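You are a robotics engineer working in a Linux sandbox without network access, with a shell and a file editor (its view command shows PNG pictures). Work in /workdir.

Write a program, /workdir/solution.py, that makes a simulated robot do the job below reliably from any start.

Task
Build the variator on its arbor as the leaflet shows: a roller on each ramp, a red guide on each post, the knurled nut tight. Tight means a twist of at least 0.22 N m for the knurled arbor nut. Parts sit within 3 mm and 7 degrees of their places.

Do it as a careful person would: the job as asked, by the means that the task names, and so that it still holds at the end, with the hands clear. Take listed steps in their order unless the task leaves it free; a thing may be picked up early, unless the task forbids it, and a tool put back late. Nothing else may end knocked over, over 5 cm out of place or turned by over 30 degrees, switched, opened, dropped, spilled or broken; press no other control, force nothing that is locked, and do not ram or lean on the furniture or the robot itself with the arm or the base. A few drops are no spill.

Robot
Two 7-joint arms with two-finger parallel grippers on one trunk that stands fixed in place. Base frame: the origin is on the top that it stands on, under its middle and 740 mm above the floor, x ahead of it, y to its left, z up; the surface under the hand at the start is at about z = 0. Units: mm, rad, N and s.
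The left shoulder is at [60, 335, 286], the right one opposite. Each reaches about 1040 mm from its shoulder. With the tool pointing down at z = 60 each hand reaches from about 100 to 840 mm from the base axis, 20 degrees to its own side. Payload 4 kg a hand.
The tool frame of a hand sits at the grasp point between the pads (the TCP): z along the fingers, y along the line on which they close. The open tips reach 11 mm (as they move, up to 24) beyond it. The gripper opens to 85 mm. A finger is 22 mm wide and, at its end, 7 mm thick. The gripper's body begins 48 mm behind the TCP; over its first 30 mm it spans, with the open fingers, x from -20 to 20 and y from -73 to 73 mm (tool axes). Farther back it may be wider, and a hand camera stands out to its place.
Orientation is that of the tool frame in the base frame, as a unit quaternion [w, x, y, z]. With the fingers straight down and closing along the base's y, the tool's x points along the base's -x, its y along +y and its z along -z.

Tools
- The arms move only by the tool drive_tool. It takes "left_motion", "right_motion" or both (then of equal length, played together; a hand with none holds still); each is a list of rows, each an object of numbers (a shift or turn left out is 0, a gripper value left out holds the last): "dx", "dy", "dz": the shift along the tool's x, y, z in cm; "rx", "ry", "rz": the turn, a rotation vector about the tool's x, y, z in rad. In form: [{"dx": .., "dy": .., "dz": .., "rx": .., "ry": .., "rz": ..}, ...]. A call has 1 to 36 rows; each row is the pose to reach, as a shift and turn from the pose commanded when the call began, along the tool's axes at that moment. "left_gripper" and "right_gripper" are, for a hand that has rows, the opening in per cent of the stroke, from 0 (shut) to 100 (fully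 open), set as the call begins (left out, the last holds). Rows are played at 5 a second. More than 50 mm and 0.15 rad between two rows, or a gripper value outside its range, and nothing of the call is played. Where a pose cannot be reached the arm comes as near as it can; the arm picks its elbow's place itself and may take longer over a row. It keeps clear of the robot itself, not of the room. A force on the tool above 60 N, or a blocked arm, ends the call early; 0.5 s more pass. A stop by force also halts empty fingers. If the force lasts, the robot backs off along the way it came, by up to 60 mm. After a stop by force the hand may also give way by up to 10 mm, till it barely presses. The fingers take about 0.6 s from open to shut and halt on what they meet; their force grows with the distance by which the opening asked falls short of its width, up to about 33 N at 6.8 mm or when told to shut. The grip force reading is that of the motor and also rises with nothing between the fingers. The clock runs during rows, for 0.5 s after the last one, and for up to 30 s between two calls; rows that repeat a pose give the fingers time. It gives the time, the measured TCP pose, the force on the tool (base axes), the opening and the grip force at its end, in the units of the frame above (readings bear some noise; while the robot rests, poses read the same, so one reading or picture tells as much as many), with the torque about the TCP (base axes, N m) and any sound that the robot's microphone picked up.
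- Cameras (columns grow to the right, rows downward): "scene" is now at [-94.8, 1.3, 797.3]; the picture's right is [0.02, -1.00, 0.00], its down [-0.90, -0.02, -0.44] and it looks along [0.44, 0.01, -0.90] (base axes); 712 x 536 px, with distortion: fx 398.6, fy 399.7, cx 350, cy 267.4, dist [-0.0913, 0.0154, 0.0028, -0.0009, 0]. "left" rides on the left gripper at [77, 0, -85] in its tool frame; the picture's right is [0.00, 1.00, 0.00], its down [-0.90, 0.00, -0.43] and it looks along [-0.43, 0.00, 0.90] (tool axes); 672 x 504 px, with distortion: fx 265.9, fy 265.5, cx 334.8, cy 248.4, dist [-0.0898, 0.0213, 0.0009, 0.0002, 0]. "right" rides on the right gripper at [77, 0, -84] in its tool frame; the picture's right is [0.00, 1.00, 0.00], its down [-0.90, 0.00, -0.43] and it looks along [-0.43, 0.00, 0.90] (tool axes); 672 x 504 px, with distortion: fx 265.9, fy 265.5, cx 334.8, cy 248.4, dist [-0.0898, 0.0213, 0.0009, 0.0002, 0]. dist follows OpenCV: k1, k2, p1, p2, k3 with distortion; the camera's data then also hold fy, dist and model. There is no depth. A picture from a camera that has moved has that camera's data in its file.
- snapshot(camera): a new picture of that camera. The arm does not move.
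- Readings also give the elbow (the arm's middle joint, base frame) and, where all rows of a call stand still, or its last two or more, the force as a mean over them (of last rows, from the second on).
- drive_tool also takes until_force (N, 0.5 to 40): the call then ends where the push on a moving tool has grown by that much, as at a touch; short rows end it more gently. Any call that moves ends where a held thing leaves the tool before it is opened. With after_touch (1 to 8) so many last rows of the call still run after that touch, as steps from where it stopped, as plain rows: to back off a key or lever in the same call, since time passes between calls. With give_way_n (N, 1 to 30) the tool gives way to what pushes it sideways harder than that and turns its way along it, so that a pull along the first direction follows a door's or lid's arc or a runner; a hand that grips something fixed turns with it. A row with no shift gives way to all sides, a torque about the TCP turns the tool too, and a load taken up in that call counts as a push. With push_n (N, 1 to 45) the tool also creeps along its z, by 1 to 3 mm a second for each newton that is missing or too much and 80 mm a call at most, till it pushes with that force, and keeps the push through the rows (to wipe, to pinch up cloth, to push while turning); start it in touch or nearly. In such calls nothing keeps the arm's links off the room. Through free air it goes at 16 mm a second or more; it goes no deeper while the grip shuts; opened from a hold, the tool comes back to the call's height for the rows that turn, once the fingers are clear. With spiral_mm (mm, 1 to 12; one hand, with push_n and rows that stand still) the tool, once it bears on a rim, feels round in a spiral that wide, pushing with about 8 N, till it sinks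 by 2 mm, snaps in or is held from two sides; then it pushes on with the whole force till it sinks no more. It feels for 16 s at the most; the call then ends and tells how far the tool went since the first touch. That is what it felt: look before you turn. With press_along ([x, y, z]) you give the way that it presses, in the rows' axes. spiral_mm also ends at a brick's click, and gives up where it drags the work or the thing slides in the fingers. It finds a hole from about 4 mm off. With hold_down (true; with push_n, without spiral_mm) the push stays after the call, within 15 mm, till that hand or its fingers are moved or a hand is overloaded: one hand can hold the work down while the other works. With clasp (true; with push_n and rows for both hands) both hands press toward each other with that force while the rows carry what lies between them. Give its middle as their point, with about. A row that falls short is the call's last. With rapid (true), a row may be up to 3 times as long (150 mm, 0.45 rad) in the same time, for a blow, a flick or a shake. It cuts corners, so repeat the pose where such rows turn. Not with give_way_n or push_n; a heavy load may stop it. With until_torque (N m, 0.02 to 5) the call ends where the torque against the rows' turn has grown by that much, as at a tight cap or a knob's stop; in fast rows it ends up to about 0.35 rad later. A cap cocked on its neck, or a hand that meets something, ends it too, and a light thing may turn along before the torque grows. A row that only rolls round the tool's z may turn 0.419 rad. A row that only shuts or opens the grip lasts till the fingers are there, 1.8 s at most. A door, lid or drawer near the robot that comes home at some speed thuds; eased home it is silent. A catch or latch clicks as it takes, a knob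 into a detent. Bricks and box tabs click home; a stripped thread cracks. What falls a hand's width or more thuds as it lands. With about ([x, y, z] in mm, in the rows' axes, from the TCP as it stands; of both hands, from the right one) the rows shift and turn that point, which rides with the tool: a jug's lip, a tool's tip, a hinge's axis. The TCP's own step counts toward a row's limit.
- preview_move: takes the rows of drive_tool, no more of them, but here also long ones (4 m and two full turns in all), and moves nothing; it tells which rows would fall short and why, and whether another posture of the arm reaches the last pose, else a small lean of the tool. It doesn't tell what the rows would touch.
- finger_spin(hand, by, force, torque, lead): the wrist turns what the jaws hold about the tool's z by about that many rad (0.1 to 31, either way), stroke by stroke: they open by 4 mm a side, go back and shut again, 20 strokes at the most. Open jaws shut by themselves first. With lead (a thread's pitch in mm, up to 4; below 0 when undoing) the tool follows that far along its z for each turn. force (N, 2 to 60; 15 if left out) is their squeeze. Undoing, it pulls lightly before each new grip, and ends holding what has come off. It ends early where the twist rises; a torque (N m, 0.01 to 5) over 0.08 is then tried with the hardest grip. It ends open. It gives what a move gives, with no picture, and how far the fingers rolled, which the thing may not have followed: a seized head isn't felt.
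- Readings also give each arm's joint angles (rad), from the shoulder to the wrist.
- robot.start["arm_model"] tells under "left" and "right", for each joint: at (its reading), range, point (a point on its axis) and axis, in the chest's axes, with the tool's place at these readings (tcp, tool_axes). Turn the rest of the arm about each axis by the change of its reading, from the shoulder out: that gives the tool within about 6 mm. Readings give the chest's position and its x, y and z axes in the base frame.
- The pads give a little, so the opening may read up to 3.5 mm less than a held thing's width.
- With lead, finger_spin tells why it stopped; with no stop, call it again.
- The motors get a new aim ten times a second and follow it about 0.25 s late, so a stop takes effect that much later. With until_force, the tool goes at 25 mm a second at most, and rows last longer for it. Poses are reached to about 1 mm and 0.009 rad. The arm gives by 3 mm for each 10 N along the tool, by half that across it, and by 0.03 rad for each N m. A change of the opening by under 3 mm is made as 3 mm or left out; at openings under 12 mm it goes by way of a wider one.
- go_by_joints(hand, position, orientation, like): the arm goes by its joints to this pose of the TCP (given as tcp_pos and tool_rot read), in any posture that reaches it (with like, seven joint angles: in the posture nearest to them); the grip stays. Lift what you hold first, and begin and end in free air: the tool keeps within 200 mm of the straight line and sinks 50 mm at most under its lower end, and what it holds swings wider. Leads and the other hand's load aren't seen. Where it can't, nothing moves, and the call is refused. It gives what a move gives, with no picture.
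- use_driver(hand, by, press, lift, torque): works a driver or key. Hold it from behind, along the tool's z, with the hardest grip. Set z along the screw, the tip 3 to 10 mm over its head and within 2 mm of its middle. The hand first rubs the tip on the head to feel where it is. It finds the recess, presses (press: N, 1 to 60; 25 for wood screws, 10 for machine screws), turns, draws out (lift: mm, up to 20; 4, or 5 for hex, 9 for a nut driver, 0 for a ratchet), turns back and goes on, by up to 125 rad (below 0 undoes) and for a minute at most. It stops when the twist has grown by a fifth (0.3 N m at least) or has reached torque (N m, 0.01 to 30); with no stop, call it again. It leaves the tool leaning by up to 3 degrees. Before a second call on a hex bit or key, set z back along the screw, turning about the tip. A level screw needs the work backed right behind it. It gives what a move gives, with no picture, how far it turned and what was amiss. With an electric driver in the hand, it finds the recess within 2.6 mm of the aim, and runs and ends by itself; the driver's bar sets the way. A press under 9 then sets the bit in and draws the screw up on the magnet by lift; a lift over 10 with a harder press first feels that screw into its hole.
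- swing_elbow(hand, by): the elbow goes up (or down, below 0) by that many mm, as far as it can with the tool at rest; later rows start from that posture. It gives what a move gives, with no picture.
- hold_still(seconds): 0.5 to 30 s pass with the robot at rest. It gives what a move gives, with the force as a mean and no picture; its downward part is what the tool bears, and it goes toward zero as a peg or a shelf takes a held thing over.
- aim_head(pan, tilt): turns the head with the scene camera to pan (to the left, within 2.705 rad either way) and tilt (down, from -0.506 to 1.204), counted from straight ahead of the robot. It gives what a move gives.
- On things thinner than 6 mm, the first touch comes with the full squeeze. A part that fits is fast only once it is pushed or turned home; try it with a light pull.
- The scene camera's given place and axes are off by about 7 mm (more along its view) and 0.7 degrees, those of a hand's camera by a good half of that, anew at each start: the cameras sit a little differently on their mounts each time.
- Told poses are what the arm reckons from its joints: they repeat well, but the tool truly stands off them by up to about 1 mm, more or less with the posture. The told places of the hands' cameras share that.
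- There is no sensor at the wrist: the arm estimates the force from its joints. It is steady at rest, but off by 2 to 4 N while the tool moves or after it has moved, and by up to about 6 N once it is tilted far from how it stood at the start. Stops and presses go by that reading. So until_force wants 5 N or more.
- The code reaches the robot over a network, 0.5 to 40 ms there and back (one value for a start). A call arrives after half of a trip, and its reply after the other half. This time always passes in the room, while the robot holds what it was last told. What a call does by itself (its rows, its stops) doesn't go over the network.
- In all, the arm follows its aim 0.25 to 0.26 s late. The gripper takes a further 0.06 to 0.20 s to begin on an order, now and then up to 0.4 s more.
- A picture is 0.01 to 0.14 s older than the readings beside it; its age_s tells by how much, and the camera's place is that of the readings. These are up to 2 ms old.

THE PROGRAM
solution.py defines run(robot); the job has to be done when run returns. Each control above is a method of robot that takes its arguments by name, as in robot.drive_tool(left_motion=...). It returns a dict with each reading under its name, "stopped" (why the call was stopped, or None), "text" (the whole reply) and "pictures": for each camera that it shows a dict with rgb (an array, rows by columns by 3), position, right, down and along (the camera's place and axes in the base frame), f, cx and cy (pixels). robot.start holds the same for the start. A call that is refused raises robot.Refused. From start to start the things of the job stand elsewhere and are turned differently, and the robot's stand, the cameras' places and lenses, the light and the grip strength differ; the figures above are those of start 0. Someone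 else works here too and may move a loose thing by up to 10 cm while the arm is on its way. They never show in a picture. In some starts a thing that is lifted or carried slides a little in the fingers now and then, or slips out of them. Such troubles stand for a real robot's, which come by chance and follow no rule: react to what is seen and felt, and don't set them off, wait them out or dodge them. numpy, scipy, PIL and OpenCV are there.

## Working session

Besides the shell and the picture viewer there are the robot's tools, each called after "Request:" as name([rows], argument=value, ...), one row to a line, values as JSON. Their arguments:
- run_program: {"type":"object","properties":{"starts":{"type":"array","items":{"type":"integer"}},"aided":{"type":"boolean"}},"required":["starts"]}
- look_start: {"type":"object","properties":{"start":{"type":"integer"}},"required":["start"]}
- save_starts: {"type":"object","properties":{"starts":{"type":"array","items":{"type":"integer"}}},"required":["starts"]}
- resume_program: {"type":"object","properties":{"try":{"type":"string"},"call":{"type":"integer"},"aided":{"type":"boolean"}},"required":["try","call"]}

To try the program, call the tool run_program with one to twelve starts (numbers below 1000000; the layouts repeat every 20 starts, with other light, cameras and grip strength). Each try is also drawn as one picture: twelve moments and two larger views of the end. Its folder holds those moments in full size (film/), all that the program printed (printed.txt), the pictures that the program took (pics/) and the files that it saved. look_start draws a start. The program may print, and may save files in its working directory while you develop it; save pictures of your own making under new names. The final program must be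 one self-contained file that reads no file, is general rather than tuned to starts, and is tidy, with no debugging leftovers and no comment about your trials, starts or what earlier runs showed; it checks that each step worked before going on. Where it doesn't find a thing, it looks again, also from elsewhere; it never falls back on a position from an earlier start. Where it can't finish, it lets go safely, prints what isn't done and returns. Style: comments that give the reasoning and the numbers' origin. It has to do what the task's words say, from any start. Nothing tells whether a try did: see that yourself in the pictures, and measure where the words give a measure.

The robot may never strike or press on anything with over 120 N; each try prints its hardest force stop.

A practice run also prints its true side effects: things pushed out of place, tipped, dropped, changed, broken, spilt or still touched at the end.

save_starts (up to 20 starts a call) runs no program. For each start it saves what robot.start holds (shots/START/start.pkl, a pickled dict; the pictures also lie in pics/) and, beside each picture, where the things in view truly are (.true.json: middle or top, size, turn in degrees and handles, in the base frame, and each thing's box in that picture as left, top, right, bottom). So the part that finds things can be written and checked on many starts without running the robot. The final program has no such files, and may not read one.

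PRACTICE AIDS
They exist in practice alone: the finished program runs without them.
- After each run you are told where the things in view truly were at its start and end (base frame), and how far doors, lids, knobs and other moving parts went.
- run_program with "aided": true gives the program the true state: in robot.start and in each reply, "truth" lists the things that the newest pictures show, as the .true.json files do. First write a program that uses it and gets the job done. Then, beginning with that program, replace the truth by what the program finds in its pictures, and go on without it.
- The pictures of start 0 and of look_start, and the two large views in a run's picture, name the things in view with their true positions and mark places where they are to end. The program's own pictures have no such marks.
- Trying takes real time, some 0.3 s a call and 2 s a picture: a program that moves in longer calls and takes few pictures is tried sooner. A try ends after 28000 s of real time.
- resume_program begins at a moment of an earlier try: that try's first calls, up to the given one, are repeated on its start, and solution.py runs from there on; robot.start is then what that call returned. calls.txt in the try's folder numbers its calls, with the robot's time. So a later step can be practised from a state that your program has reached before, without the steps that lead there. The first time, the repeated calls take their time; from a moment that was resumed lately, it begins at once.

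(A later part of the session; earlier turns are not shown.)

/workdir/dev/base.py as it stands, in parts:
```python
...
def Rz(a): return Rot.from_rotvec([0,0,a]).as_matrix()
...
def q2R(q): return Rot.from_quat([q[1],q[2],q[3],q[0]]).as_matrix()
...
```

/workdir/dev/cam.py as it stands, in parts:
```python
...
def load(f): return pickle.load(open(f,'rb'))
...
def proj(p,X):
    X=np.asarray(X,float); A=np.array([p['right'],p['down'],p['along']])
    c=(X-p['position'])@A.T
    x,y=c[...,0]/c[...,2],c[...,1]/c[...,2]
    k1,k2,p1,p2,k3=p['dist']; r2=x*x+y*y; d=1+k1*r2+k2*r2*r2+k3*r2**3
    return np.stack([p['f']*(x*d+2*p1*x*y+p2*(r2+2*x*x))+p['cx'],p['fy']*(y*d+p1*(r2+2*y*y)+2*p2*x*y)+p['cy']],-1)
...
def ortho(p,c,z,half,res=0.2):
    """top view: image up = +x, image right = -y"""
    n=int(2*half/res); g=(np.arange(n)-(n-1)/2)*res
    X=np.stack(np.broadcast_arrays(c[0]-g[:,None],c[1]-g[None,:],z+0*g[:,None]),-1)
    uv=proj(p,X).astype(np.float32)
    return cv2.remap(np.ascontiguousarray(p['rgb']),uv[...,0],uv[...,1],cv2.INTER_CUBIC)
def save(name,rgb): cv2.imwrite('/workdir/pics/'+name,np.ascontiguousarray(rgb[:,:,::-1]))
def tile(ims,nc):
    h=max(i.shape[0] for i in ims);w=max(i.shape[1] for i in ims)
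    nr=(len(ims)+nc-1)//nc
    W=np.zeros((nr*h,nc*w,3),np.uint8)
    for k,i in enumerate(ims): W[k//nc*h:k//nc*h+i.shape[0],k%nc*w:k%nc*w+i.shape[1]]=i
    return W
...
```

View /workdir/pics/a.png

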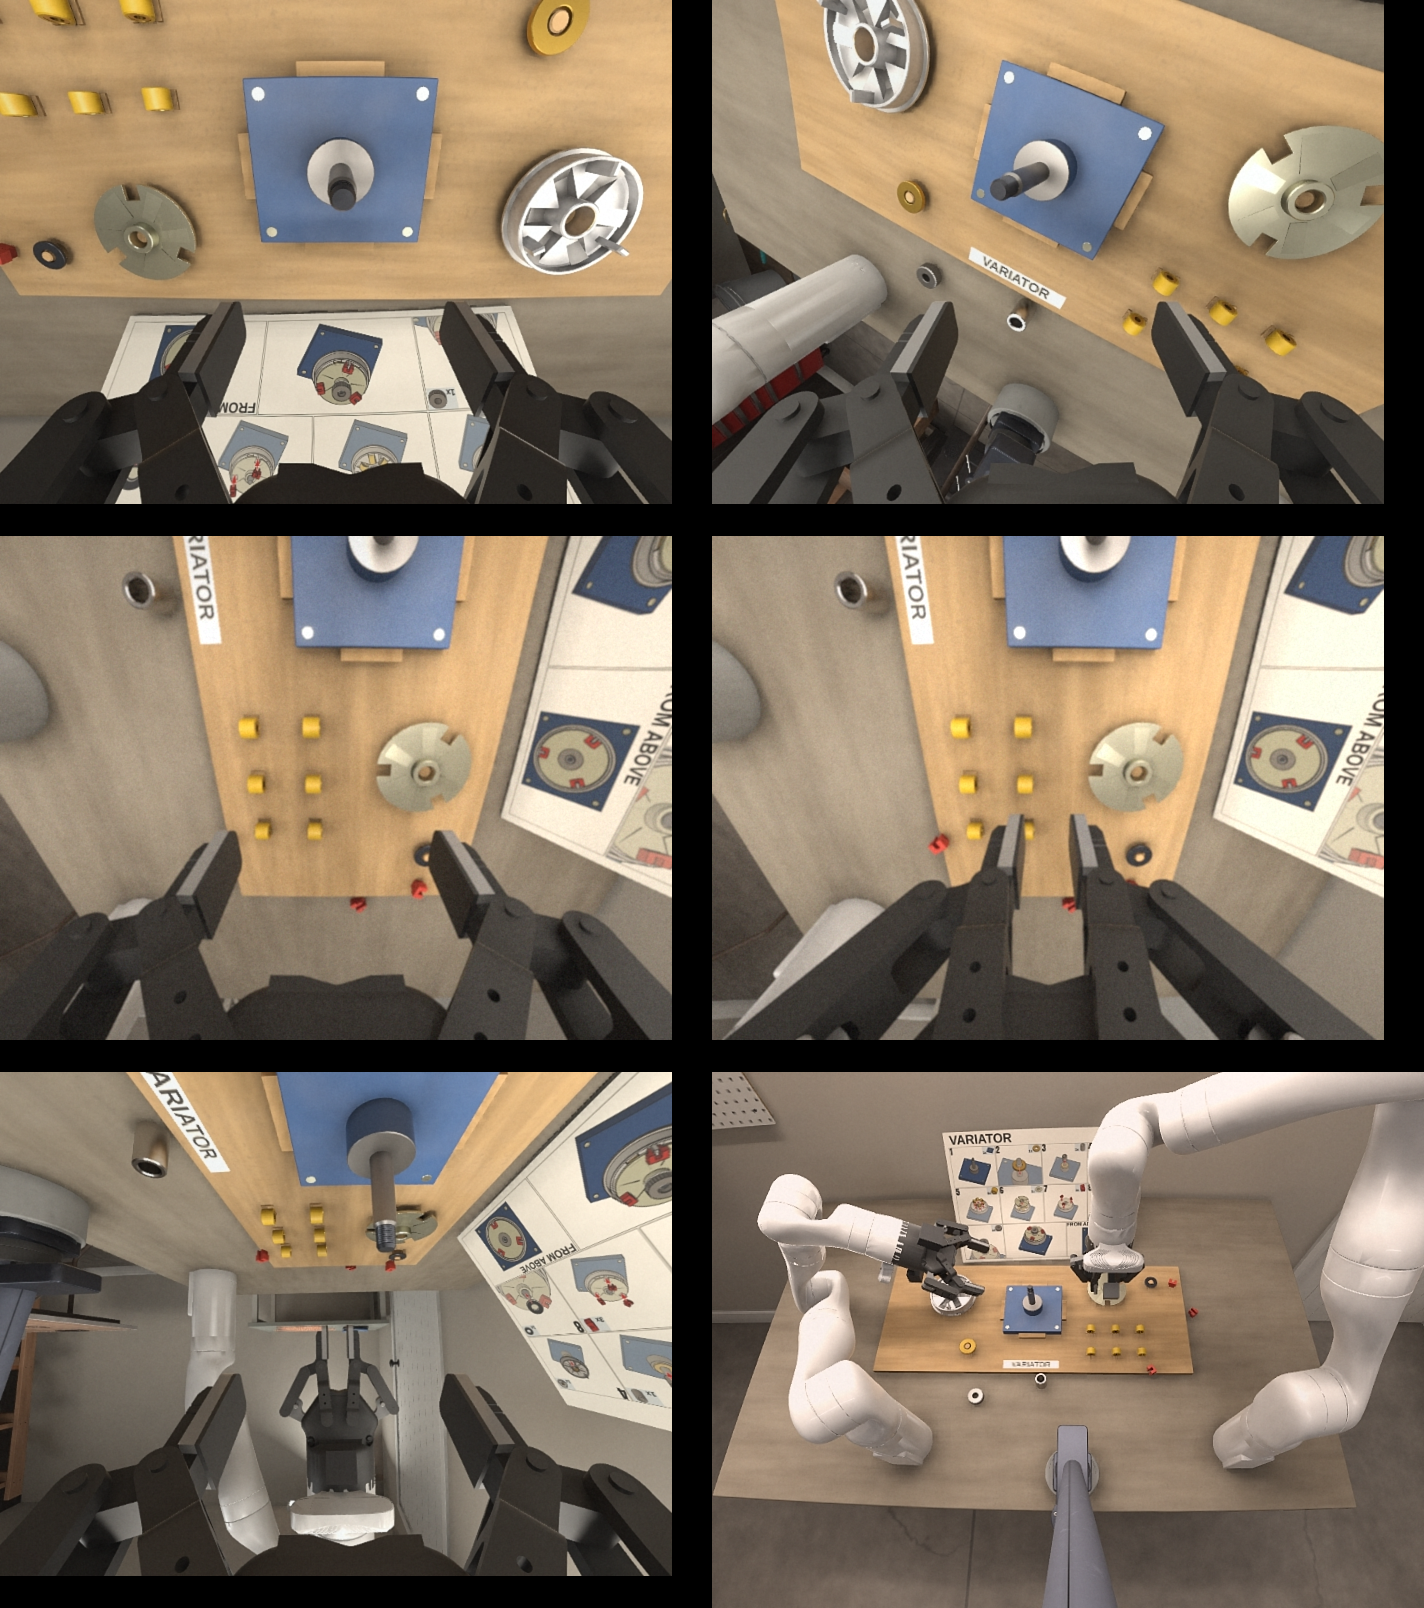

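```bash
cd /workdir; cat > dev/ba.py <<'EOF'
import sys; sys.path.insert(0,'/workdir/dev')
from cam import *
from base import *
from scipy.optimize import least_squares
from scipy.ndimage import map_coordinates, gaussian_filter
np.set_printoptions(precision=2,suppress=True,linewidth=200)
def corr(p,c):
    A=np.array([p['right'],p['down'],p['along']]).T
    u,s,vt=np.linalg.svd(A);A=u@vt
    q=dict(p); q['position']=p['position']+A@c[:3]
    B=A@Rot.from_rotvec(c[3:6]/100).as_matrix()
    q['right'],q['down'],q['along']=B.T
    return q
def dots(p,X):
    out=[]
    for k,x in enumerate(X):
        o=ortho(p,x,x[2],14,0.25).astype(float)
        b=o[...,0]/(o.sum(2)+1)  # red share: low on blue
        thr=0.29
        m=(gaussian_filter(b,1.5)>thr).astype(np.uint8)
        n,l,st,ce=cv2.connectedComponentsWithStats(m)
        good=[i for i in range(1,n) if 35<st[i,4]/16<110 and st[i,2]<50 and st[i,3]<50 and st[i,0]>0 and st[i,1]>0 and st[i,0]+st[i,2]<112 and st[i,1]+st[i,3]<112]
        if len(good)!=1: continue
        mm=l==good[0]
        ring=cv2.dilate(mm.astype(np.uint8),np.ones((13,13)))>0
        outer=(cv2.dilate(mm.astype(np.uint8),np.ones((17,17)))>0)&~ring
        core=cv2.erode(mm.astype(np.uint8),np.ones((11,11)))>0
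        r=o[...,0]; bg=np.median(r[outer]);fg=np.median(r[core])
        w=np.clip((r-bg)/(fg-bg),0.1,0.9)-0.1; w*=ring
        yy,xx=np.mgrid[:112,:112]
        cy,cx=(w*yy).sum()/w.sum(),(w*xx).sum()/w.sum()
        P=np.array([x[0]-(cy-55.5)*.25,x[1]-(cx-55.5)*.25,x[2]])
        out.append((k,proj(p,P),w.sum()/.8/16))
    return out
def model(a):
    x,y,z,yaw,hx,hy=a
    return np.array([[hx,hy,0],[hx,-hy,0],[-hx,hy,0],[-hx,-hy,0]])@Rz(yaw/100).T+[x,y,z]
def solve(run,h,idx=range(26),verbose=True):
    D=[load(f'{run}/{h}{i}.pkl') for i in idx]; P=[d['pic'] for d in D]
    x=np.r_[np.zeros(6),360,90,26,0,50,55]
    for it in range(2):
        X=model(x[6:]); obs=[dots(corr(p,x),X) for p in P]
        def res(x,per=False):
            X=model(x[6:]); r=[]
            for p,o in zip(P,obs):
                q=corr(p,x); r.append(np.array([proj(q,X[k])-uv for k,uv,_ in o]).reshape(-1,2))
            return r if per else np.concatenate(r).ravel()
        s=least_squares(res,x,loss='soft_l1',f_scale=.3); x=s.x
    r=res(x,True)
    cov=np.linalg.inv(s.jac.T@s.jac)*np.mean(res(x)**2)
    M=[];Q=[]
    for d in D:
        l=d['last'];R=q2R(l[h+'_tool_rot']);q=corr(d['pic'],x)
        M.append(R.T@(q['position']-l[h+'_tcp_pos']));Q.append(R.T@np.array([q['right'],q['down'],q['along']]).T)
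    if verbose:
        print(run,h,x,'rms',np.sqrt(np.mean(res(x)**2)),'n',len(res(x))//2,'area',np.median([a for o in obs for _,_,a in o]));print('  sd',np.sqrt(np.diag(cov)))
        print('  cam in tool',np.mean(M,0),np.std(M,0))
    return x,np.mean(M,0),np.mean(Q,0),r
if __name__=='__main__':
    out={}
    for run in ('runs/004_start0','runs/004_start1'):
        for h in ('left','right'):
            x,M,Q,r=solve(run,h); out[run,h]=(x,M,Q)
            print('  per view',np.array([rr.mean(0) if len(rr) else [0,0] for rr in r]).T)
    pickle.dump(out,open('dev/cal004.pkl','wb'))
EOF
python3 dev/ba.py
```

```text
runs/004_start0 left [ -2.29  -1.48   7.33  -0.58  -0.3    0.51 360.38  89.72  28.11  -0.53  49.96  54.99] rms 0.17870529331219323 n 93 area 57.254378434065934
  sd [0.16 0.23 0.62 0.06 0.14 0.33 0.02 0.02 0.07 0.36 0.15 0.16]
  cam in tool [ 75.61  -3.08 -77.09] [0.14 0.16 0.15]
  per view [[-0.2   0.01 -0.07 -0.25 -0.09  0.04 -0.01 -0.15  0.04  0.35  0.12 -0.19  0.09 -0.01  0.09 -0.19  0.17 -0.02 -0.03  0.17  0.1   0.16  0.08 -0.04  0.32 -0.19]
 [-0.13  0.02 -0.29  0.13  0.15  0.12  0.01  0.24 -0.07 -0.03 -0.14  0.03  0.04  0.08  0.21 -0.05  0.1  -0.16 -0.21 -0.21  0.05 -0.26 -0.01  0.01  0.02  0.13]]
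runs/004_start0 right [ -0.04   0.36   1.69  -0.47   0.22   0.73 360.2   89.77  28.14  -0.73  50.11  55.21] rms 0.17785177626549206 n 50 area 61.3107337356491
  sd [0.31 0.6  1.43 0.13 0.25 0.5  0.02 0.03 0.11 0.54 0.34 0.38]
  cam in tool [ 75.77  -0.13 -83.35] [0.16 0.18 0.16]
  per view [[-0.09 -0.19 -0.02  0.18 -0.14 -0.05  0.02 -0.21 -0.    0.01 -0.17  0.    0.22 -0.41  0.06 -0.07  0.   -0.    0.04  0.13 -0.16  0.   -0.17  0.01  0.22  0.13]
 [-0.13 -0.14 -0.05  0.14  0.14 -0.19  0.24  0.12 -0.15 -0.12 -0.15  0.   -0.    0.28  0.08  0.07  0.    0.07  0.18 -0.04 -0.16  0.    0.02  0.07 -0.17  0.12]]
runs/004_start1 left [  1.56   0.96   4.49  -0.     0.32  -0.94 359.82  90.24  27.88   0.86  49.68  54.58] rms 0.2000581630655687 n 42 area 60.57793795541291
  sd [0.4  0.76 1.9  0.16 0.32 0.68 0.03 0.03 0.16 0.72 0.46 0.5 ]
  cam in tool [ 74.65   0.76 -80.72] [0.15 0.16 0.15]
  per view [[-0.12 -0.11 -0.24  0.1  -0.14 -0.09  0.01  0.02  0.09  0.03  0.06  0.    0.34 -0.01 -0.11 -0.02  0.   -0.16  0.33 -0.17  0.2   0.    0.39 -0.07 -0.25  0.32]
 [ 0.24 -0.13 -0.05 -0.15  0.08 -0.05 -0.04  0.07  0.04 -0.25 -0.07  0.    0.34 -0.4   0.    0.25  0.    0.25 -0.04  0.01  0.02  0.    0.15 -0.1  -0.18 -0.09]]
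runs/004_start1 right [ -0.1   -2.13   5.02   0.28   0.35  -1.47 360.07  90.38  28.15   1.86  49.78  54.77] rms 0.23134859640076175 n 74 area 59.76938910882748
  sd [0.24 0.35 0.91 0.09 0.23 0.58 0.03 0.03 0.12 0.62 0.22 0.24]
  cam in tool [ 76.58  -0.14 -79.33] [0.12 0.19 0.13]
  per view [[-0.08  0.16 -0.08 -0.04  0.21  0.15 -0.08 -0.   -0.1  -0.13  0.11  0.09 -0.16 -0.09 -0.11  0.22 -0.14  0.12  0.26 -0.17  0.06 -0.06 -0.03 -0.08 -0.51  0.34]
 [ 0.01 -0.   -0.18 -0.06  0.03  0.29  0.07  0.01  0.01  0.09 -0.17 -0.02  0.18 -0.51 -0.21  0.09 -0.12  0.49 -0.29  0.33 -0.05  0.05  0.17 -0.28  0.08  0.02]]
```

```bash
cd /workdir; python3 -c "
import json,collections
S=collections.defaultdict(set)
for s in range(20):
    for c in ('scene','left','right'):
        for t in json.load(open(f'shots/{s}/pics/000_{c}.true.json'))['things']: S[t['name']].add(tuple(t['size']))
print(dict(S))"
cat > dev/dims.py <<'EOF'
import sys; sys.path.insert(0,'/workdir/dev')
from ba import *
cal=pickle.load(open('/workdir/dev/cal004.pkl','rb'))
def L(n):
    h='right' if n[:5] in('plate','rolle','washe','guide') else 'left'
    return corr(load(f'/workdir/runs/003_start0/{n}.pkl')['pic'],cal['runs/004_start0',h][0])
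def plane(p,o,u,v,ur,vr,res=0.125,grid=5):
    """picture resampled on the plane o+a*u+b*v with a ruler; v up"""
    a=np.arange(ur[0],ur[1],res)+res/2;b=np.arange(vr[1],vr[0],-res)-res/2
    X=np.array(o,float)+a[None,:,None]*np.array(u,float)+b[:,None,None]*np.array(v,float)
    uv=proj(p,X).astype(np.float32)
    im=cv2.remap(np.ascontiguousarray(p['rgb']),uv[...,0],uv[...,1],cv2.INTER_CUBIC)
    for g in range(int(np.ceil(ur[0])),int(ur[1])+1):
        x=int(round((g-ur[0])/res))
        cv2.line(im,(x,0),(x,12 if g%5==0 else 5),(0,255,0),1)
        if g%10==0: cv2.putText(im,str(g),(x-8,26),0,.4,(0,255,0),1)
    for g in range(int(np.ceil(vr[0])),int(vr[1])+1):
        y=int(round((vr[1]-g)/res))
        cv2.line(im,(0,y),(12 if g%5==0 else 5,y),(0,255,0),1)
        if g%10==0: cv2.putText(im,str(g),(14,y+4),0,.4,(0,255,0),1)
    for gx in range(int(np.ceil(ur[0]/grid))*grid,int(ur[1])+1,grid):
        for gy in range(int(np.ceil(vr[0]/grid))*grid,int(vr[1])+1,grid):
            x=int(round((gx-ur[0])/res));y=int(round((vr[1]-gy)/res))
            if x<im.shape[1] and y<im.shape[0]: im[max(y-1,0):y+1,max(x-1,0):x+1]=(0,255,0)
    return im
def circle_map(P,c,rs,zs,n=90):
    """edge strength of circles (r,z) about the vertical through c, mean over the views"""
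    th=np.linspace(0,2*np.pi,n,endpoint=False);S=np.zeros((len(zs),len(rs)))
    for p in P:
        g=cv2.GaussianBlur(p['rgb'].astype(np.float32),(0,0),.5)
        for i,z in enumerate(zs):
            X=np.stack(np.broadcast_arrays(c[0]+rs[:,None]*np.cos(th),c[1]+rs[:,None]*np.sin(th),z),-1)
            uv=proj(p,X);t=np.roll(uv,-1,1)-np.roll(uv,1,1);t/=np.linalg.norm(t,axis=-1,keepdims=True);nn=t[...,::-1]*[1,-1]
            f=lambda w:cv2.remap(g,w[...,0].astype(np.float32),w[...,1].astype(np.float32),cv2.INTER_CUBIC)
            d=np.linalg.norm(f(uv+nn*.5)-f(uv-nn*.5),axis=-1)
            S[i]+=np.sqrt(d).mean(1)/len(P)
    return S
def peaks(S,rs,zs,k=8):
    from scipy.ndimage import maximum_filter
    m=(S==maximum_filter(S,(9,5)));ii=np.argwhere(m);ii=sorted(ii,key=lambda a:-S[a[0],a[1]])[:k]
    return [(round(rs[j],1),round(zs[i],1),round(S[i,j],1)) for i,j in ii]
if __name__=='__main__':
    for n,idx,c,rr,zz in (('pulley',range(7),(395,280),(8,58),(10,56)),('spacer',range(3),(265,230),(4,22),(15,30)),('washer',range(6),(435,-185),(4,20),(15,30)),('plate',range(6),(415,-80),(4,50),(15,38)),('nut',range(3),(156,203),(4,20),(-3,20)),('boss',range(3),(188,66),(4,16),(20,40)),('arbor',range(4),(360,90),(3,26),(25,118))):
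        P=[L(f'{n}{i}') for i in idx]; rs=np.arange(*rr,.2);zs=np.arange(*zz,.25)
        best=max(((circle_map(P,np.add(c,(dx,dy)),rs[::2],zs[::3],40).max(),dx,dy) for dx in np.arange(-.9,1,.3) for dy in np.arange(-.9,1,.3)))
        S=circle_map(P,np.add(c,best[1:]),rs,zs)
        print(n,np.round(best,1),[tuple(map(float,a)) for a in peaks(S,rs,zs,10 if n=='pulley' else 6)])
EOF
python3 dev/dims.py
```

```text
{'brass spacer': {(36.0, 36.0, 5.0)}, 'drive boss': {(24.0, 24.0, 33.0)}, 'variator pulley': {(108.0, 106.0, 41.0)}, 'roller weight': {(18.0, 18.0, 14.0)}, 'ramp plate': {(91.0, 90.0, 12.0)}, 'slide guide': {(12.0, 18.0, 17.0)}, 'arbor washer': {(30.0, 30.0, 3.0)}, 'knurled arbor nut': {(34.0, 34.0, 15.0)}, 'variator leaflet': {(420.0, 193.0, 265.0)}, 'variator arbor': {(130.0, 120.0, 102.0)}}
pulley [ 9.1  0.3 -0. ] [(12.4, 40.2, 9.1), (46.8, 39.5, 8.3), (49.4, 40.2, 7.8), (15.0, 40.8, 6.7), (15.2, 38.0, 6.2), (53.6, 22.2, 6.0), (53.6, 27.8, 6.0), (50.8, 35.5, 5.9), (49.0, 36.2, 5.8), (51.8, 33.2, 5.8)]
spacer [ 8.8  0.3 -0. ] [(7.8, 24.8, 9.1), (6.0, 24.2, 8.5), (5.8, 27.5, 7.0), (17.4, 25.2, 6.2), (12.6, 15.2, 3.4), (13.8, 15.0, 3.3)]
washer [ 7.1 -0.  -0. ] [(5.2, 24.5, 7.1), (6.6, 22.5, 5.5), (14.8, 22.8, 5.2), (11.6, 15.0, 2.7), (11.4, 29.8, 2.6), (19.6, 27.2, 2.0)]
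plate [ 7.8 -0.   0.3] [(8.0, 32.0, 7.9), (45.8, 23.2, 5.7), (5.4, 25.0, 4.9), (8.8, 18.2, 4.8), (13.0, 32.2, 4.6), (13.0, 23.0, 4.6)]
nut [11.9  0.3 -0.3] [(6.8, 14.8, 12.0), (15.2, 15.5, 9.7), (17.6, 8.2, 5.7), (4.6, 5.8, 4.7), (12.2, -3.0, 4.4)]
boss [8.  0.6 0.3] [(8.0, 32.5, 8.0), (11.0, 30.2, 6.4), (11.6, 25.8, 5.3), (10.0, 32.0, 5.2), (4.0, 25.2, 2.5), (4.0, 21.8, 2.5)]
arbor [ 7.7 -0.  -0.3] [(4.8, 114.2, 7.9), (21.6, 51.5, 7.6), (7.2, 98.8, 6.7), (5.4, 100.0, 6.4), (6.2, 112.0, 6.2), (6.8, 101.0, 6.2)]
```

```bash
cd /workdir; python3 -c "
import sys; sys.path.insert(0,'dev')
from dims import *
c=[395.3,280,0]
a=plane(L('pulley2'),c,[0,-1,0],[0,0,1],(-2,58),(8,58),.1)
b=plane(L('pulley1'),[395.3,280,53],[0,-1,0],[1,0,0],(-15,15),(-55,-25),.06)
d=plane(L('pulley4'),[395.3,280,0],[-1,0,0],[0,0,1],(20,58),(18,58),.08)
e=plane(L('plate0'),[415,-79.7,23.2],[0,-1,0],[1,0,0],(-20,20),(-52,-22),.07)
f=plane(L('plate2'),[415-32.3,-79.7,0],[0,-1,0],[0,0,1],(-20,20),(10,45),.07)
g=plane(L('arbor3'),[360,89.7,0],[1,0,0],[0,0,1],(-15,15),(85,120),.07)
save('a.png',tile([a,b,d,e,f,g],3))
"
```

```text
(no output)
```

View /workdir/pics/a.png

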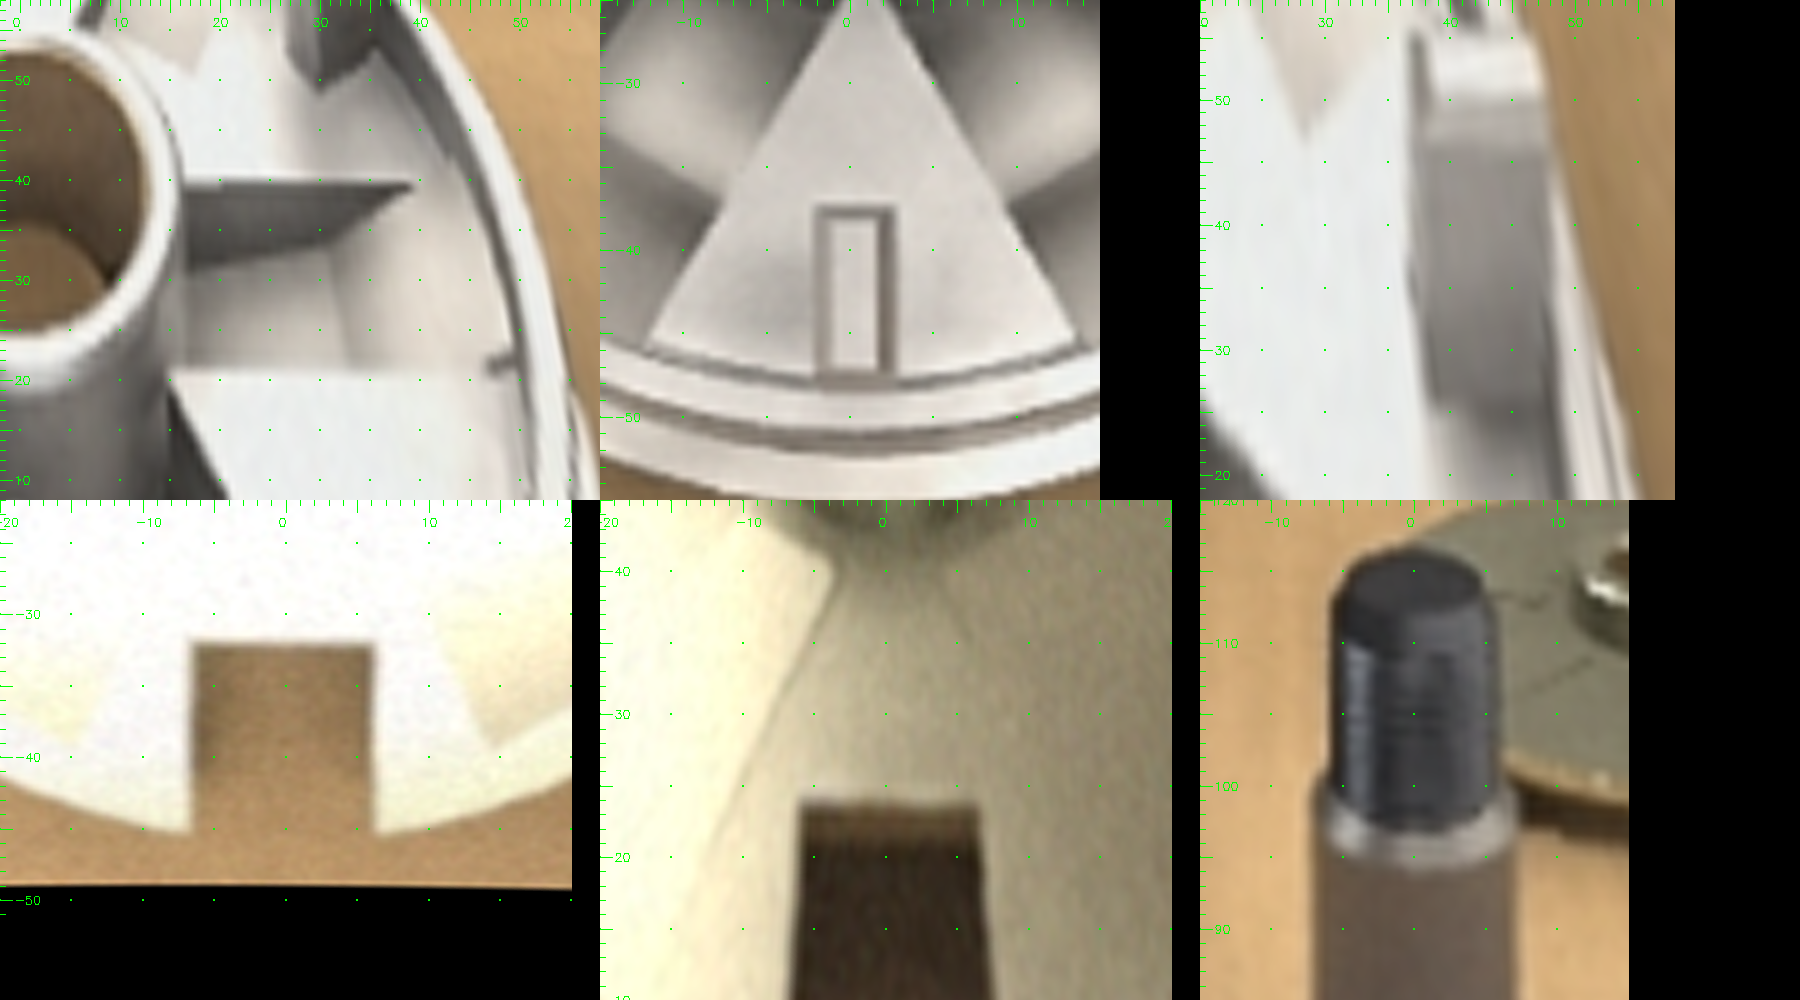

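```bash
mkdir -p /workdir/src && cd /workdir && cat > src/10_geometry.py <<'EOF'
import cv2
import numpy as np
from scipy.ndimage import maximum_filter
from scipy.spatial.transform import Rotation

PI = np.pi
UP = np.array([0.0, 0.0, 1.0])


# ---------------------------------------------------------------- poses
# A pose is a 4 x 4 matrix; lengths are in mm and angles in rad.

def pose(position=(0, 0, 0), turn=(0, 0, 0)):
    """Pose from a position and a rotation vector or rotation matrix."""
    T = np.eye(4)
    turn = np.asarray(turn, float)
    T[:3, :3] = cv2.Rodrigues(turn)[0] if turn.ndim == 1 else turn
    T[:3, 3] = position
    return T


def shift(x=0.0, y=0.0, z=0.0):
    return pose((x, y, z))


def spin(x=0.0, y=0.0, z=0.0):
    return pose(turn=(x, y, z))


def apply(T, points):
    return np.asarray(points, float) @ T[:3, :3].T + T[:3, 3]


def inverse(T):
    return pose(-T[:3, :3].T @ T[:3, 3], T[:3, :3].T)


def rotvec(R):
    return Rotation.from_matrix(R[:3, :3]).as_rotvec()


def unit(v):
    v = np.asarray(v, float)
    return v / np.maximum(np.linalg.norm(v, axis=-1, keepdims=True), 1e-9)


def wrap(angle, period=2 * PI):
    return (angle + period / 2) % period - period / 2


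def heading(v):
    return np.arctan2(v[1], v[0])


def slant(axis):
    """Angle between a unit vector and the vertical."""
    return np.arccos(np.clip(axis[2], -1, 1))


def apart(A, B):
    """Level distance between two poses."""
    return np.linalg.norm(A[:2, 3] - B[:2, 3])


def grid(*axes):
    return np.stack(np.meshgrid(*axes, indexing="ij"), -1).reshape(-1, len(axes))


def steps(reach, step):
    """Values from -reach to reach that include 0."""
    n = int(round(reach / step))
    return np.arange(-n, n + 1) * step


# ---------------------------------------------------------------- shapes

class Shape:
    """A thing's model: solids that hide what is behind them, and edges that show in pictures."""

    def __init__(self, spacing=1.5):
        self.spacing = spacing              # between the samples along an edge
        self.points = np.zeros((0, 3))      # samples of the sharp edges
        self.tangents = np.zeros((0, 3))
        self.walls = []                     # round walls: their outline depends on the view
        self.tubes = []
        self.boxes = []

    def _edge(self, points, tangents):
        self.points = np.vstack([self.points, points])
        self.tangents = np.vstack([self.tangents, np.broadcast_to(tangents, points.shape)])
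        return self

    def line(self, a, b, frame=np.eye(4)):
        a, b = apply(frame, a), apply(frame, b)
        n = max(1, int(np.linalg.norm(b - a) / self.spacing))
        return self._edge(a + np.outer((np.arange(n) + 1) / (n + 1), b - a), unit(b - a))

    def outline(self, corners, frame=np.eye(4), closed=True):
        for a, b in zip(corners, corners[1:] + corners[:1] * closed):
            self.line(a, b, frame)
        return self

    def circle(self, radius, z, start=0.0, end=2 * PI, frame=np.eye(4)):
        n = max(8, int((end - start) * radius / self.spacing))
        a = start + (end - start) * (np.arange(n) + 0.5) / n
        points = np.c_[radius * np.cos(a), radius * np.sin(a), np.full(n, z)]
        tangents = np.c_[-np.sin(a), np.cos(a), np.zeros(n)]
        return self._edge(apply(frame, points), tangents @ frame[:3, :3].T)

    def wall(self, radius, low, high):
        self.walls.append((radius, np.arange(low + self.spacing / 2, high, self.spacing)))
        return self

    def tube(self, inner, outer, low, high):
        self.tubes.append((inner, outer, low, high))
        return self

    def box(self, low, high, frame=np.eye(4)):
        self.boxes.append((np.array(low, float), np.array(high, float), inverse(frame)))
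        return self

    def edges(self, eye):
        """Edge samples and their directions for a camera at eye (own axes)."""
        points, tangents = [self.points], [self.tangents]
        for radius, z in self.walls:
            out = np.hypot(eye[0], eye[1])
            if out > 1.5 * radius:
                for a in heading(eye) + np.array([-1, 1]) * np.arccos(radius / out):
                    points.append(grid([radius * np.cos(a)], [radius * np.sin(a)], z))
                    tangents.append(np.tile(UP, (len(z), 1)))
        return np.vstack(points), np.vstack(tangents)

    def hides(self, points, eye, grow):
        """Which points lie behind the solids, grown by grow, for a camera at eye (own axes)."""
        hidden = np.zeros(len(points), bool)
        for low, high, into in self.boxes:
            p = apply(into, points)
            ray = apply(into, eye) - p + 1e-9
            a, b = (low - grow - p) / ray, (high + grow - p) / ray
            hidden |= np.maximum(np.minimum(a, b).max(1), 0) < np.minimum(np.maximum(a, b).min(1), 1)
        ray = eye - points + 1e-9
        nearest = -(points[:, :2] * ray[:, :2]).sum(1) / (ray[:, :2] ** 2).sum(1)
        for inner, outer, low, high in self.tubes:
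            a, b = (low - grow - points[:, 2]) / ray[:, 2], (high + grow - points[:, 2]) / ray[:, 2]
            a, b = np.clip(np.minimum(a, b), 0, 1), np.clip(np.maximum(a, b), 0, 1)
            at_a, at_b, least = (np.hypot(*(points[:, :2] + t[:, None] * ray[:, :2]).T)
                                 for t in (a, b, np.clip(nearest, a, b)))
            hidden |= (b > a) & (least < outer + grow) & (np.maximum(at_a, at_b) > inner - grow)
        return hidden

    def bulk(self, step):
        """Points all through the solids, for tests of clearance."""
        def span(a, b):
            return np.linspace(a, b, max(2, int(np.ceil((b - a) / step)) + 1))
        cloud = [apply(inverse(into), grid(*map(span, low, high))) for low, high, into in self.boxes]
        for inner, outer, low, high in self.tubes:
            r, a, z = grid(span(inner, outer), span(0, 2 * PI * outer) / outer, span(low, high)).T
            cloud.append(np.c_[r * np.cos(a), r * np.sin(a), z])
        return np.vstack(cloud)
EOF
cat > src/30_vision.py <<'EOF'


# ---------------------------------------------------------------- pictures

class View:
    """One picture, with the camera's pose and what of the hand stands in its way."""

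    def __init__(self, picture, fix=np.eye(4), hand=()):
        u, _, v = np.linalg.svd(np.array([picture[k] for k in ("right", "down", "along")], float).T)
        self.told = pose(picture["position"], u @ v)
        self.pose = self.told @ fix
        self.focal = np.array([picture["f"], picture.get("fy", picture["f"])])
        self.middle = np.array([picture["cx"], picture["cy"]])
        self.lens = picture.get("dist", np.zeros(5))
        self.rgb = np.asarray(picture["rgb"], np.uint8)
        self.hand = list(hand)
        # The grain: what is left of the brightness after taking off its local mean.
        grey = self.rgb.mean(2, dtype=np.float32)
        self.grain = 1.5 * float(np.median(np.abs(grey - cv2.blur(grey, (3, 3))))) + 0.3
        self._cache = {}

    @property
    def eye(self):
        return self.pose[:3, 3]

    def project(self, points):
        """Pixels of points; those that are far out of view go to (-99, -99)."""
        c = (points - self.eye) @ self.pose[:3, :3]
        depth = np.maximum(c[..., 2], 1e-3)
        x, y = c[..., 0] / depth, c[..., 1] / depth
        k1, k2, p1, p2, k3 = self.lens
        r2 = np.minimum(x * x + y * y, 4.0)
        scale = 1 + r2 * (k1 + r2 * (k2 + r2 * k3))
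        flat = np.stack([x * scale + 2 * p1 * x * y + p2 * (r2 + 2 * x * x),
                         y * scale + 2 * p2 * x * y + p1 * (r2 + 2 * y * y)], -1)
        return np.where((r2 < 4.0)[..., None], flat * self.focal + self.middle, -99.0)

    def within(self, pixels, border=4):
        return ((pixels > border) & (pixels < np.array(self.rgb.shape[1::-1]) - 1 - border)).all(-1)

    def sees(self, points, others=()):
        """Which points are in the picture and behind neither the hand nor the (shape, pose) others."""
        seen = self.within(self.project(points))
        for things, grow in ((self.hand, 0.6), (others, -0.3)):
            for shape, T in things:
                back = inverse(T)
                seen &= ~shape.hides(apply(back, points), apply(back, self.eye), grow)
        return seen

    def layer(self, name, *args):
        """A derived picture, made once."""
        if (name, args) not in self._cache:
            self._cache[name, args] = getattr(self, "_" + name)(*args)
        return self._cache[name, args]

    def _smooth(self):
        return cv2.GaussianBlur(self.rgb.astype(np.float32), (0, 0), 0.6)

    def _field(self, blur):
        """Each pixel's edge direction as a vector of twice its angle, of length up to 1.

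        Metal shows brighter or darker than its ground from view to view, so only an edge's
        direction is used, not its sign; changes as weak as the grain fade out."""
        smooth = self.layer("smooth")
        gx, gy = cv2.Scharr(smooth, -1, 1, 0) / 32, cv2.Scharr(smooth, -1, 0, 1) / 32
        field = np.dstack([(gx * gx - gy * gy).sum(2), (2 * gx * gy).sum(2)])
        field /= ((gx * gx + gy * gy).sum(2) + (5 + 1.5 * self.grain) ** 2)[..., None]
        return cv2.GaussianBlur(field, (0, 0), blur) if blur else field


def sample(image, pixels, how=cv2.INTER_LINEAR):
    """Values of a picture at an (n, m, 2) array of pixels."""
    return cv2.remap(image, pixels.astype(np.float32), None, how)


def visible_edges(shape, T, view, others=()):
    """The shape's edge samples that the view shows: points, their pixels, and the normals there."""
    eye = apply(inverse(T), view.eye)
    own, tangents = shape.edges(eye)
    free = ~shape.hides(own, eye, -0.25)
    points, tangents = apply(T, own[free]), tangents[free] @ T[:3, :3].T
    # An edge that points nearly at the camera has no usable direction in the picture.
    keep = view.sees(points, others) & (np.abs((unit(points - view.eye) * tangents).sum(1)) < 0.94)
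    points, tangents = points[keep], tangents[keep]
    pixels = view.project(points)
    return points, pixels, unit(view.project(points + 0.1 * tangents) - pixels)[:, ::-1] * [1, -1]


def agreement(view, pixels, normals, blur):
    """How well the picture's edges at (n, m, 2) pixels run across the m normals: -1 to 1."""
    doubled = np.c_[normals[:, 0] ** 2 - normals[:, 1] ** 2, 2 * normals[:, 0] * normals[:, 1]]
    return (sample(view.layer("field", blur), pixels) * doubled).sum(-1)


def match(shape, T, views, others=()):
    """Share of the shape's edges that the views show in their places, and their number."""
    found = [np.zeros(0)]
    for view in views:
        _, pixels, normals = visible_edges(shape, T, view, others)
        if len(pixels):
            found.append(agreement(view, pixels[None], normals, 0)[0])
    found = np.concatenate(found)
    return found.sum() / (len(found) + 5), len(found)


def search(shape, poses, offsets, views, blur, others=()):
    """For each pose its best shift among the offsets: a list of (score, pose), best first."""
    results = []
    for T in poses:
        total, count = np.zeros(len(offsets)), 10
        for view in views:
            points, pixels, normals = visible_edges(shape, T, view, others)
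            if len(points) < 4:
                continue
            middle = points.mean(0)
            moves = view.project(middle + offsets) - view.project(middle)
            total += agreement(view, pixels + moves[:, None], normals, blur).sum(1)
            count += len(points)
        best = total.argmax()
        results.append((total[best] / count, shift(*offsets[best]) @ T))
    return sorted(results, key=lambda r: -r[0])


def edge_offsets(view, pixels, normals, reach):
    """From each pixel along its normal: the way to the likeliest edge, and its weight (0 to 1)."""
    along = steps(reach + 1.5, 0.5)
    line = sample(view.layer("smooth"), pixels[:, None] + along[:, None] * normals[:, None],
                  cv2.INTER_CUBIC)
    slope = np.linalg.norm(line[:, 2:] - line[:, :-2], axis=2)
    before, at, after = slope[:, :-2], slope[:, 1:-1], slope[:, 2:]
    along = along[2:-2]
    merit = np.sqrt(at) * np.exp(-(along / reach) ** 2) * ((at >= before) & (at > after))
    pick = np.arange(len(pixels)), merit.argmax(1)
    before, at, after = before[pick], at[pick], after[pick]
    fine = 0.25 * (after - before) / np.maximum(2 * at - before - after, 1e-6)
    weight = (merit[pick] > 0) * at ** 2 / (at ** 2 + (8 + 3 * view.grain) ** 2)
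    return along[pick[1]] + np.clip(fine, -0.25, 0.25), weight


def edge_equations(shape, T, view, reach, others=()):
    """Linear equations for a small motion of the shape (shift, turn about its origin; base axes).

    Gives rows, the offsets in pixels that they should make, and weights in which stray edges
    count little."""
    points, pixels, normals = visible_edges(shape, T, view, others)
    if not len(points):
        return np.zeros((0, 6)), np.zeros(0), np.zeros(0)
    offsets, weights = edge_offsets(view, pixels, normals, reach)
    pull = np.stack([((view.project(points + 0.1 * e) - pixels) * normals).sum(1) * 10
                     for e in np.eye(3)], 1)
    rows = np.hstack([pull, np.cross(points - T[:3, 3], pull)])
    return rows, offsets, weights / (1 + (offsets / (0.45 * reach)) ** 2)


def fit(shape, T, views, slack, reach=3.0, others=(), axes=np.eye(3)):
    """Draw the shape onto the pictures' edges, starting up to reach pixels off.

    slack: how far it is expected to be off, as three shifts and three turns along axes."""
    basis = np.kron(np.eye(2), axes) * np.asarray(slack, float)
    moved = np.zeros(6)
    for now in np.r_[np.geomspace(reach, 1.5, 4), 1.5, 1.5]:
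        rows, offsets, weights = map(np.concatenate, zip(
            *(edge_equations(shape, T, view, now, others) for view in views)))
        rows = rows @ basis
        # Neighbouring samples err together, so each counts as a measure good to one pixel.
        step = np.linalg.solve(rows.T * weights @ rows + np.eye(6), rows.T @ (weights * offsets) - moved)
        moved += step
        step = basis @ step
        T = pose(T[:3, 3] + step[:3], pose(turn=step[3:])[:3, :3] @ T[:3, :3])
    return T
EOF
cat > dev/dims2.py <<'EOF'
import sys; sys.path.insert(0,'/workdir/dev')
import dims, cam
exec(open('/workdir/src/10_geometry.py').read()+open('/workdir/src/30_vision.py').read())
def fitdims(build,d0,groups,slack,n=8):
    """groups: list of (T, views)"""
    d=np.array(d0,float);Ts=[g[0] for g in groups]
    for it in range(n):
        Ts=[fit(build(*d),T,g[1],slack,3 if it==0 else 1.5) for T,g in zip(Ts,groups)]
        # coordinate search on the sharp edge score
        def sc(d):
            s=0;c=0
            for T,g in zip(Ts,groups):
                for v in g[1]:
                    p,px,nn=visible_edges(build(*d),T,v)
                    if not len(p): continue
                    o,w=edge_offsets(v,px,nn,2.0); s+=(w*np.exp(-(o/.7)**2)).sum();c+=len(o)
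            return s/c
        for k in range(len(d)):
            c=[(sc(d+np.eye(len(d))[k]*e),e) for e in np.array([-2,-1,0,1,2])*(.25 if it<3 else .1)]
            d[k]+=max(c)[1]
    return d,Ts,sc(d)
def overlay(shape,T,v,half,n=360,others=(),c=None):
    p=dict(position=v.eye,right=v.pose[:3,0],down=v.pose[:3,1],along=v.pose[:3,2],f=v.focal[0],fy=v.focal[1],cx=v.middle[0],cy=v.middle[1],dist=v.lens,rgb=v.rgb)
    q=cam.aim(p,T[:3,3] if c is None else c,half,n);im=q['rgb']
    for u in cam.proj(q,visible_edges(shape,T,v,others)[0]): cv2.circle(im,tuple(int(round(a*16)) for a in u),16,(0,255,0),-1,cv2.LINE_AA,4)
    return im
def guide(W,D,H,hh,fw,sw,sx):
    s=Shape(1.0);z0,z1=-H/2,H/2;zh=z1-hh
    s.outline([(-D,-W,z1),(D,-W,z1),(D,-sw,z1),(sx,-sw,z1),(sx,sw,z1),(D,sw,z1),(D,W,z1),(-D,W,z1)])
    s.box((-D,-W,zh),(sx,W,z1)).box((-D,-fw,z0),(sx,fw,z1))
    for g in (-1,1):
        s.outline([(-D,g*W,z1),(-D,g*W,zh),(D,g*W,zh),(D,g*W,z1)],closed=False)
        for x in (-D,D): s.outline([(x,g*W,zh),(x,g*fw,zh),(x,g*fw,z0+1)],closed=False)
        s.line((D,g*sw,z1),(D,g*sw,z0+1)).line((sx,g*sw,z1),(sx,g*sw,z0+1)).line((-D,g*(sw+fw)/2,z0),(D,g*(sw+fw)/2,z0))
        a,b=sorted((g*sw,g*W));s.box((-D,a,zh),(D,b,z1))
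        a,b=sorted((g*sw,g*fw));s.box((-D,a,z0),(D,b,z1))
    s.line((-D,-sw,z0),(-D,sw,z0))
    return s
def pulley(rb,zt,ri,ro,rf,zf,p0,p1,pw,pz,w,za,zb):
    s=Shape(1.5).circle(rb,zt).circle(ri,zt).circle(ro,zt).circle(rf,zf).tube(rb,15.5,0,zt).tube(ri,ro,zf,zt).tube(12,rf,zf-2,zf)
    for k in range(3):
        F=spin(z=PI+k*2*PI/3)
        s.outline([(p0,-pw,pz),(p1,-pw,pz),(p1,pw,pz),(p0,pw,pz)],F).box((p0,-pw,20),(p1,pw,pz),F)
        for g in (-1,1): s.line((p0,g*pw,pz),(p0,g*pw,25),F).line((p1,g*pw,pz),(p1,g*pw,zt),F)
    for k in range(6):
        F=spin(z=PI/2+k*PI/3)
        for g in (-1,1): s.line((17,g*w,za),(36,g*w,zb),F)
    return s
def plate(rb,rh,zh,R,zr,nw,nf,zn):
    s=Shape(1.5).circle(rb,zh).circle(rh,zh).tube(rb,rh,0,zh)
    a=np.arcsin(nw/R)
    for k in range(3):
        F=spin(z=PI+k*2*PI/3)
        s.circle(R,zr,a,2*PI/3-a,F).outline([(R-.5,-nw,zr),(nf,-nw,zn),(nf,nw,zn),(R-.5,nw,zr)],F,False)
    return s
if __name__=='__main__':
    V=lambda n,k:[View(dims.L(f'{n}{i}')) for i in range(k)]
    A=pose((433,-236,20.5),(0,0,np.radians(-19)));B=shift(363,-280,6)@spin(z=np.radians(42))@spin(y=-PI/2)@spin()
    vb=V('guideB',6);va=V('guideA',6);g0=(9,6,17,8,5.5,3,-2.5)
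    B=search(guide(*g0),[shift(363,-280,6)@spin(z=a)@spin(y=-PI/2) for a in np.arange(0,6.28,.15)],grid(steps(1,.5),steps(1,.5),[0]),vb,.7)[0][1]
    d,Ts,s=fitdims(guide,g0,[(A,va),(B,vb)],(1,1,1,.02,.02,.1));print('guide',d,s,Ts[0][:3,3],Ts[1][:3,3])
    ims=[overlay(guide(*d),Ts[0],va[i],14) for i in (0,2)]+[overlay(guide(*d),Ts[1],vb[i],14) for i in (0,5)]
    vp=V('pulley',7);d,Ts,s=fitdims(pulley,(12.4,28.4,46.8,49.5,53.6,10,37.5,47.5,2,41,7.6,19,19),[(shift(395.3,280,12),vp)],(1,1,0,0,0,.1));print('pulley',d,s,Ts[0][:3,3])
    ims2=[overlay(pulley(*d),Ts[0],vp[i],60,480,c=[395,280,35]) for i in (1,4)]
    vp=V('plate',6);d,Ts,s=fitdims(plate,(8,13,12,45.8,3.2,6.3,32,3.7),[(shift(415,-79.7,20),vp)],(1,1,0,0,0,.1));print('plate',d,s,Ts[0][:3,3])
    ims2+=[overlay(plate(*d),Ts[0],vp[1],55,480)]
    cam.save('a.png',np.vstack([np.hstack(ims),np.hstack(ims2)]))
EOF
time python3 dev/dims2.py
```

```text
guide [ 8.9   5.85 17.    8.85  6.15  2.9  -2.  ] 0.46697570402043603 [ 433.05 -236.23   20.91] [ 363.44 -279.74    6.68]
pulley [12.5  27.9  46.8  49.5  53.6  11.7  37.   47.1   2.5  39.65  7.6  19.15 19.1 ] 0.6536877269434984 [395.32 279.87  12.  ]
plate [ 7.9  13.   11.75 45.7   3.45  6.3  31.85  3.35] 0.5508519195882726 [414.95 -80.08  20.  ]
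real	0m27.812s
user	0m27.287s
sys	0m0.353s
```

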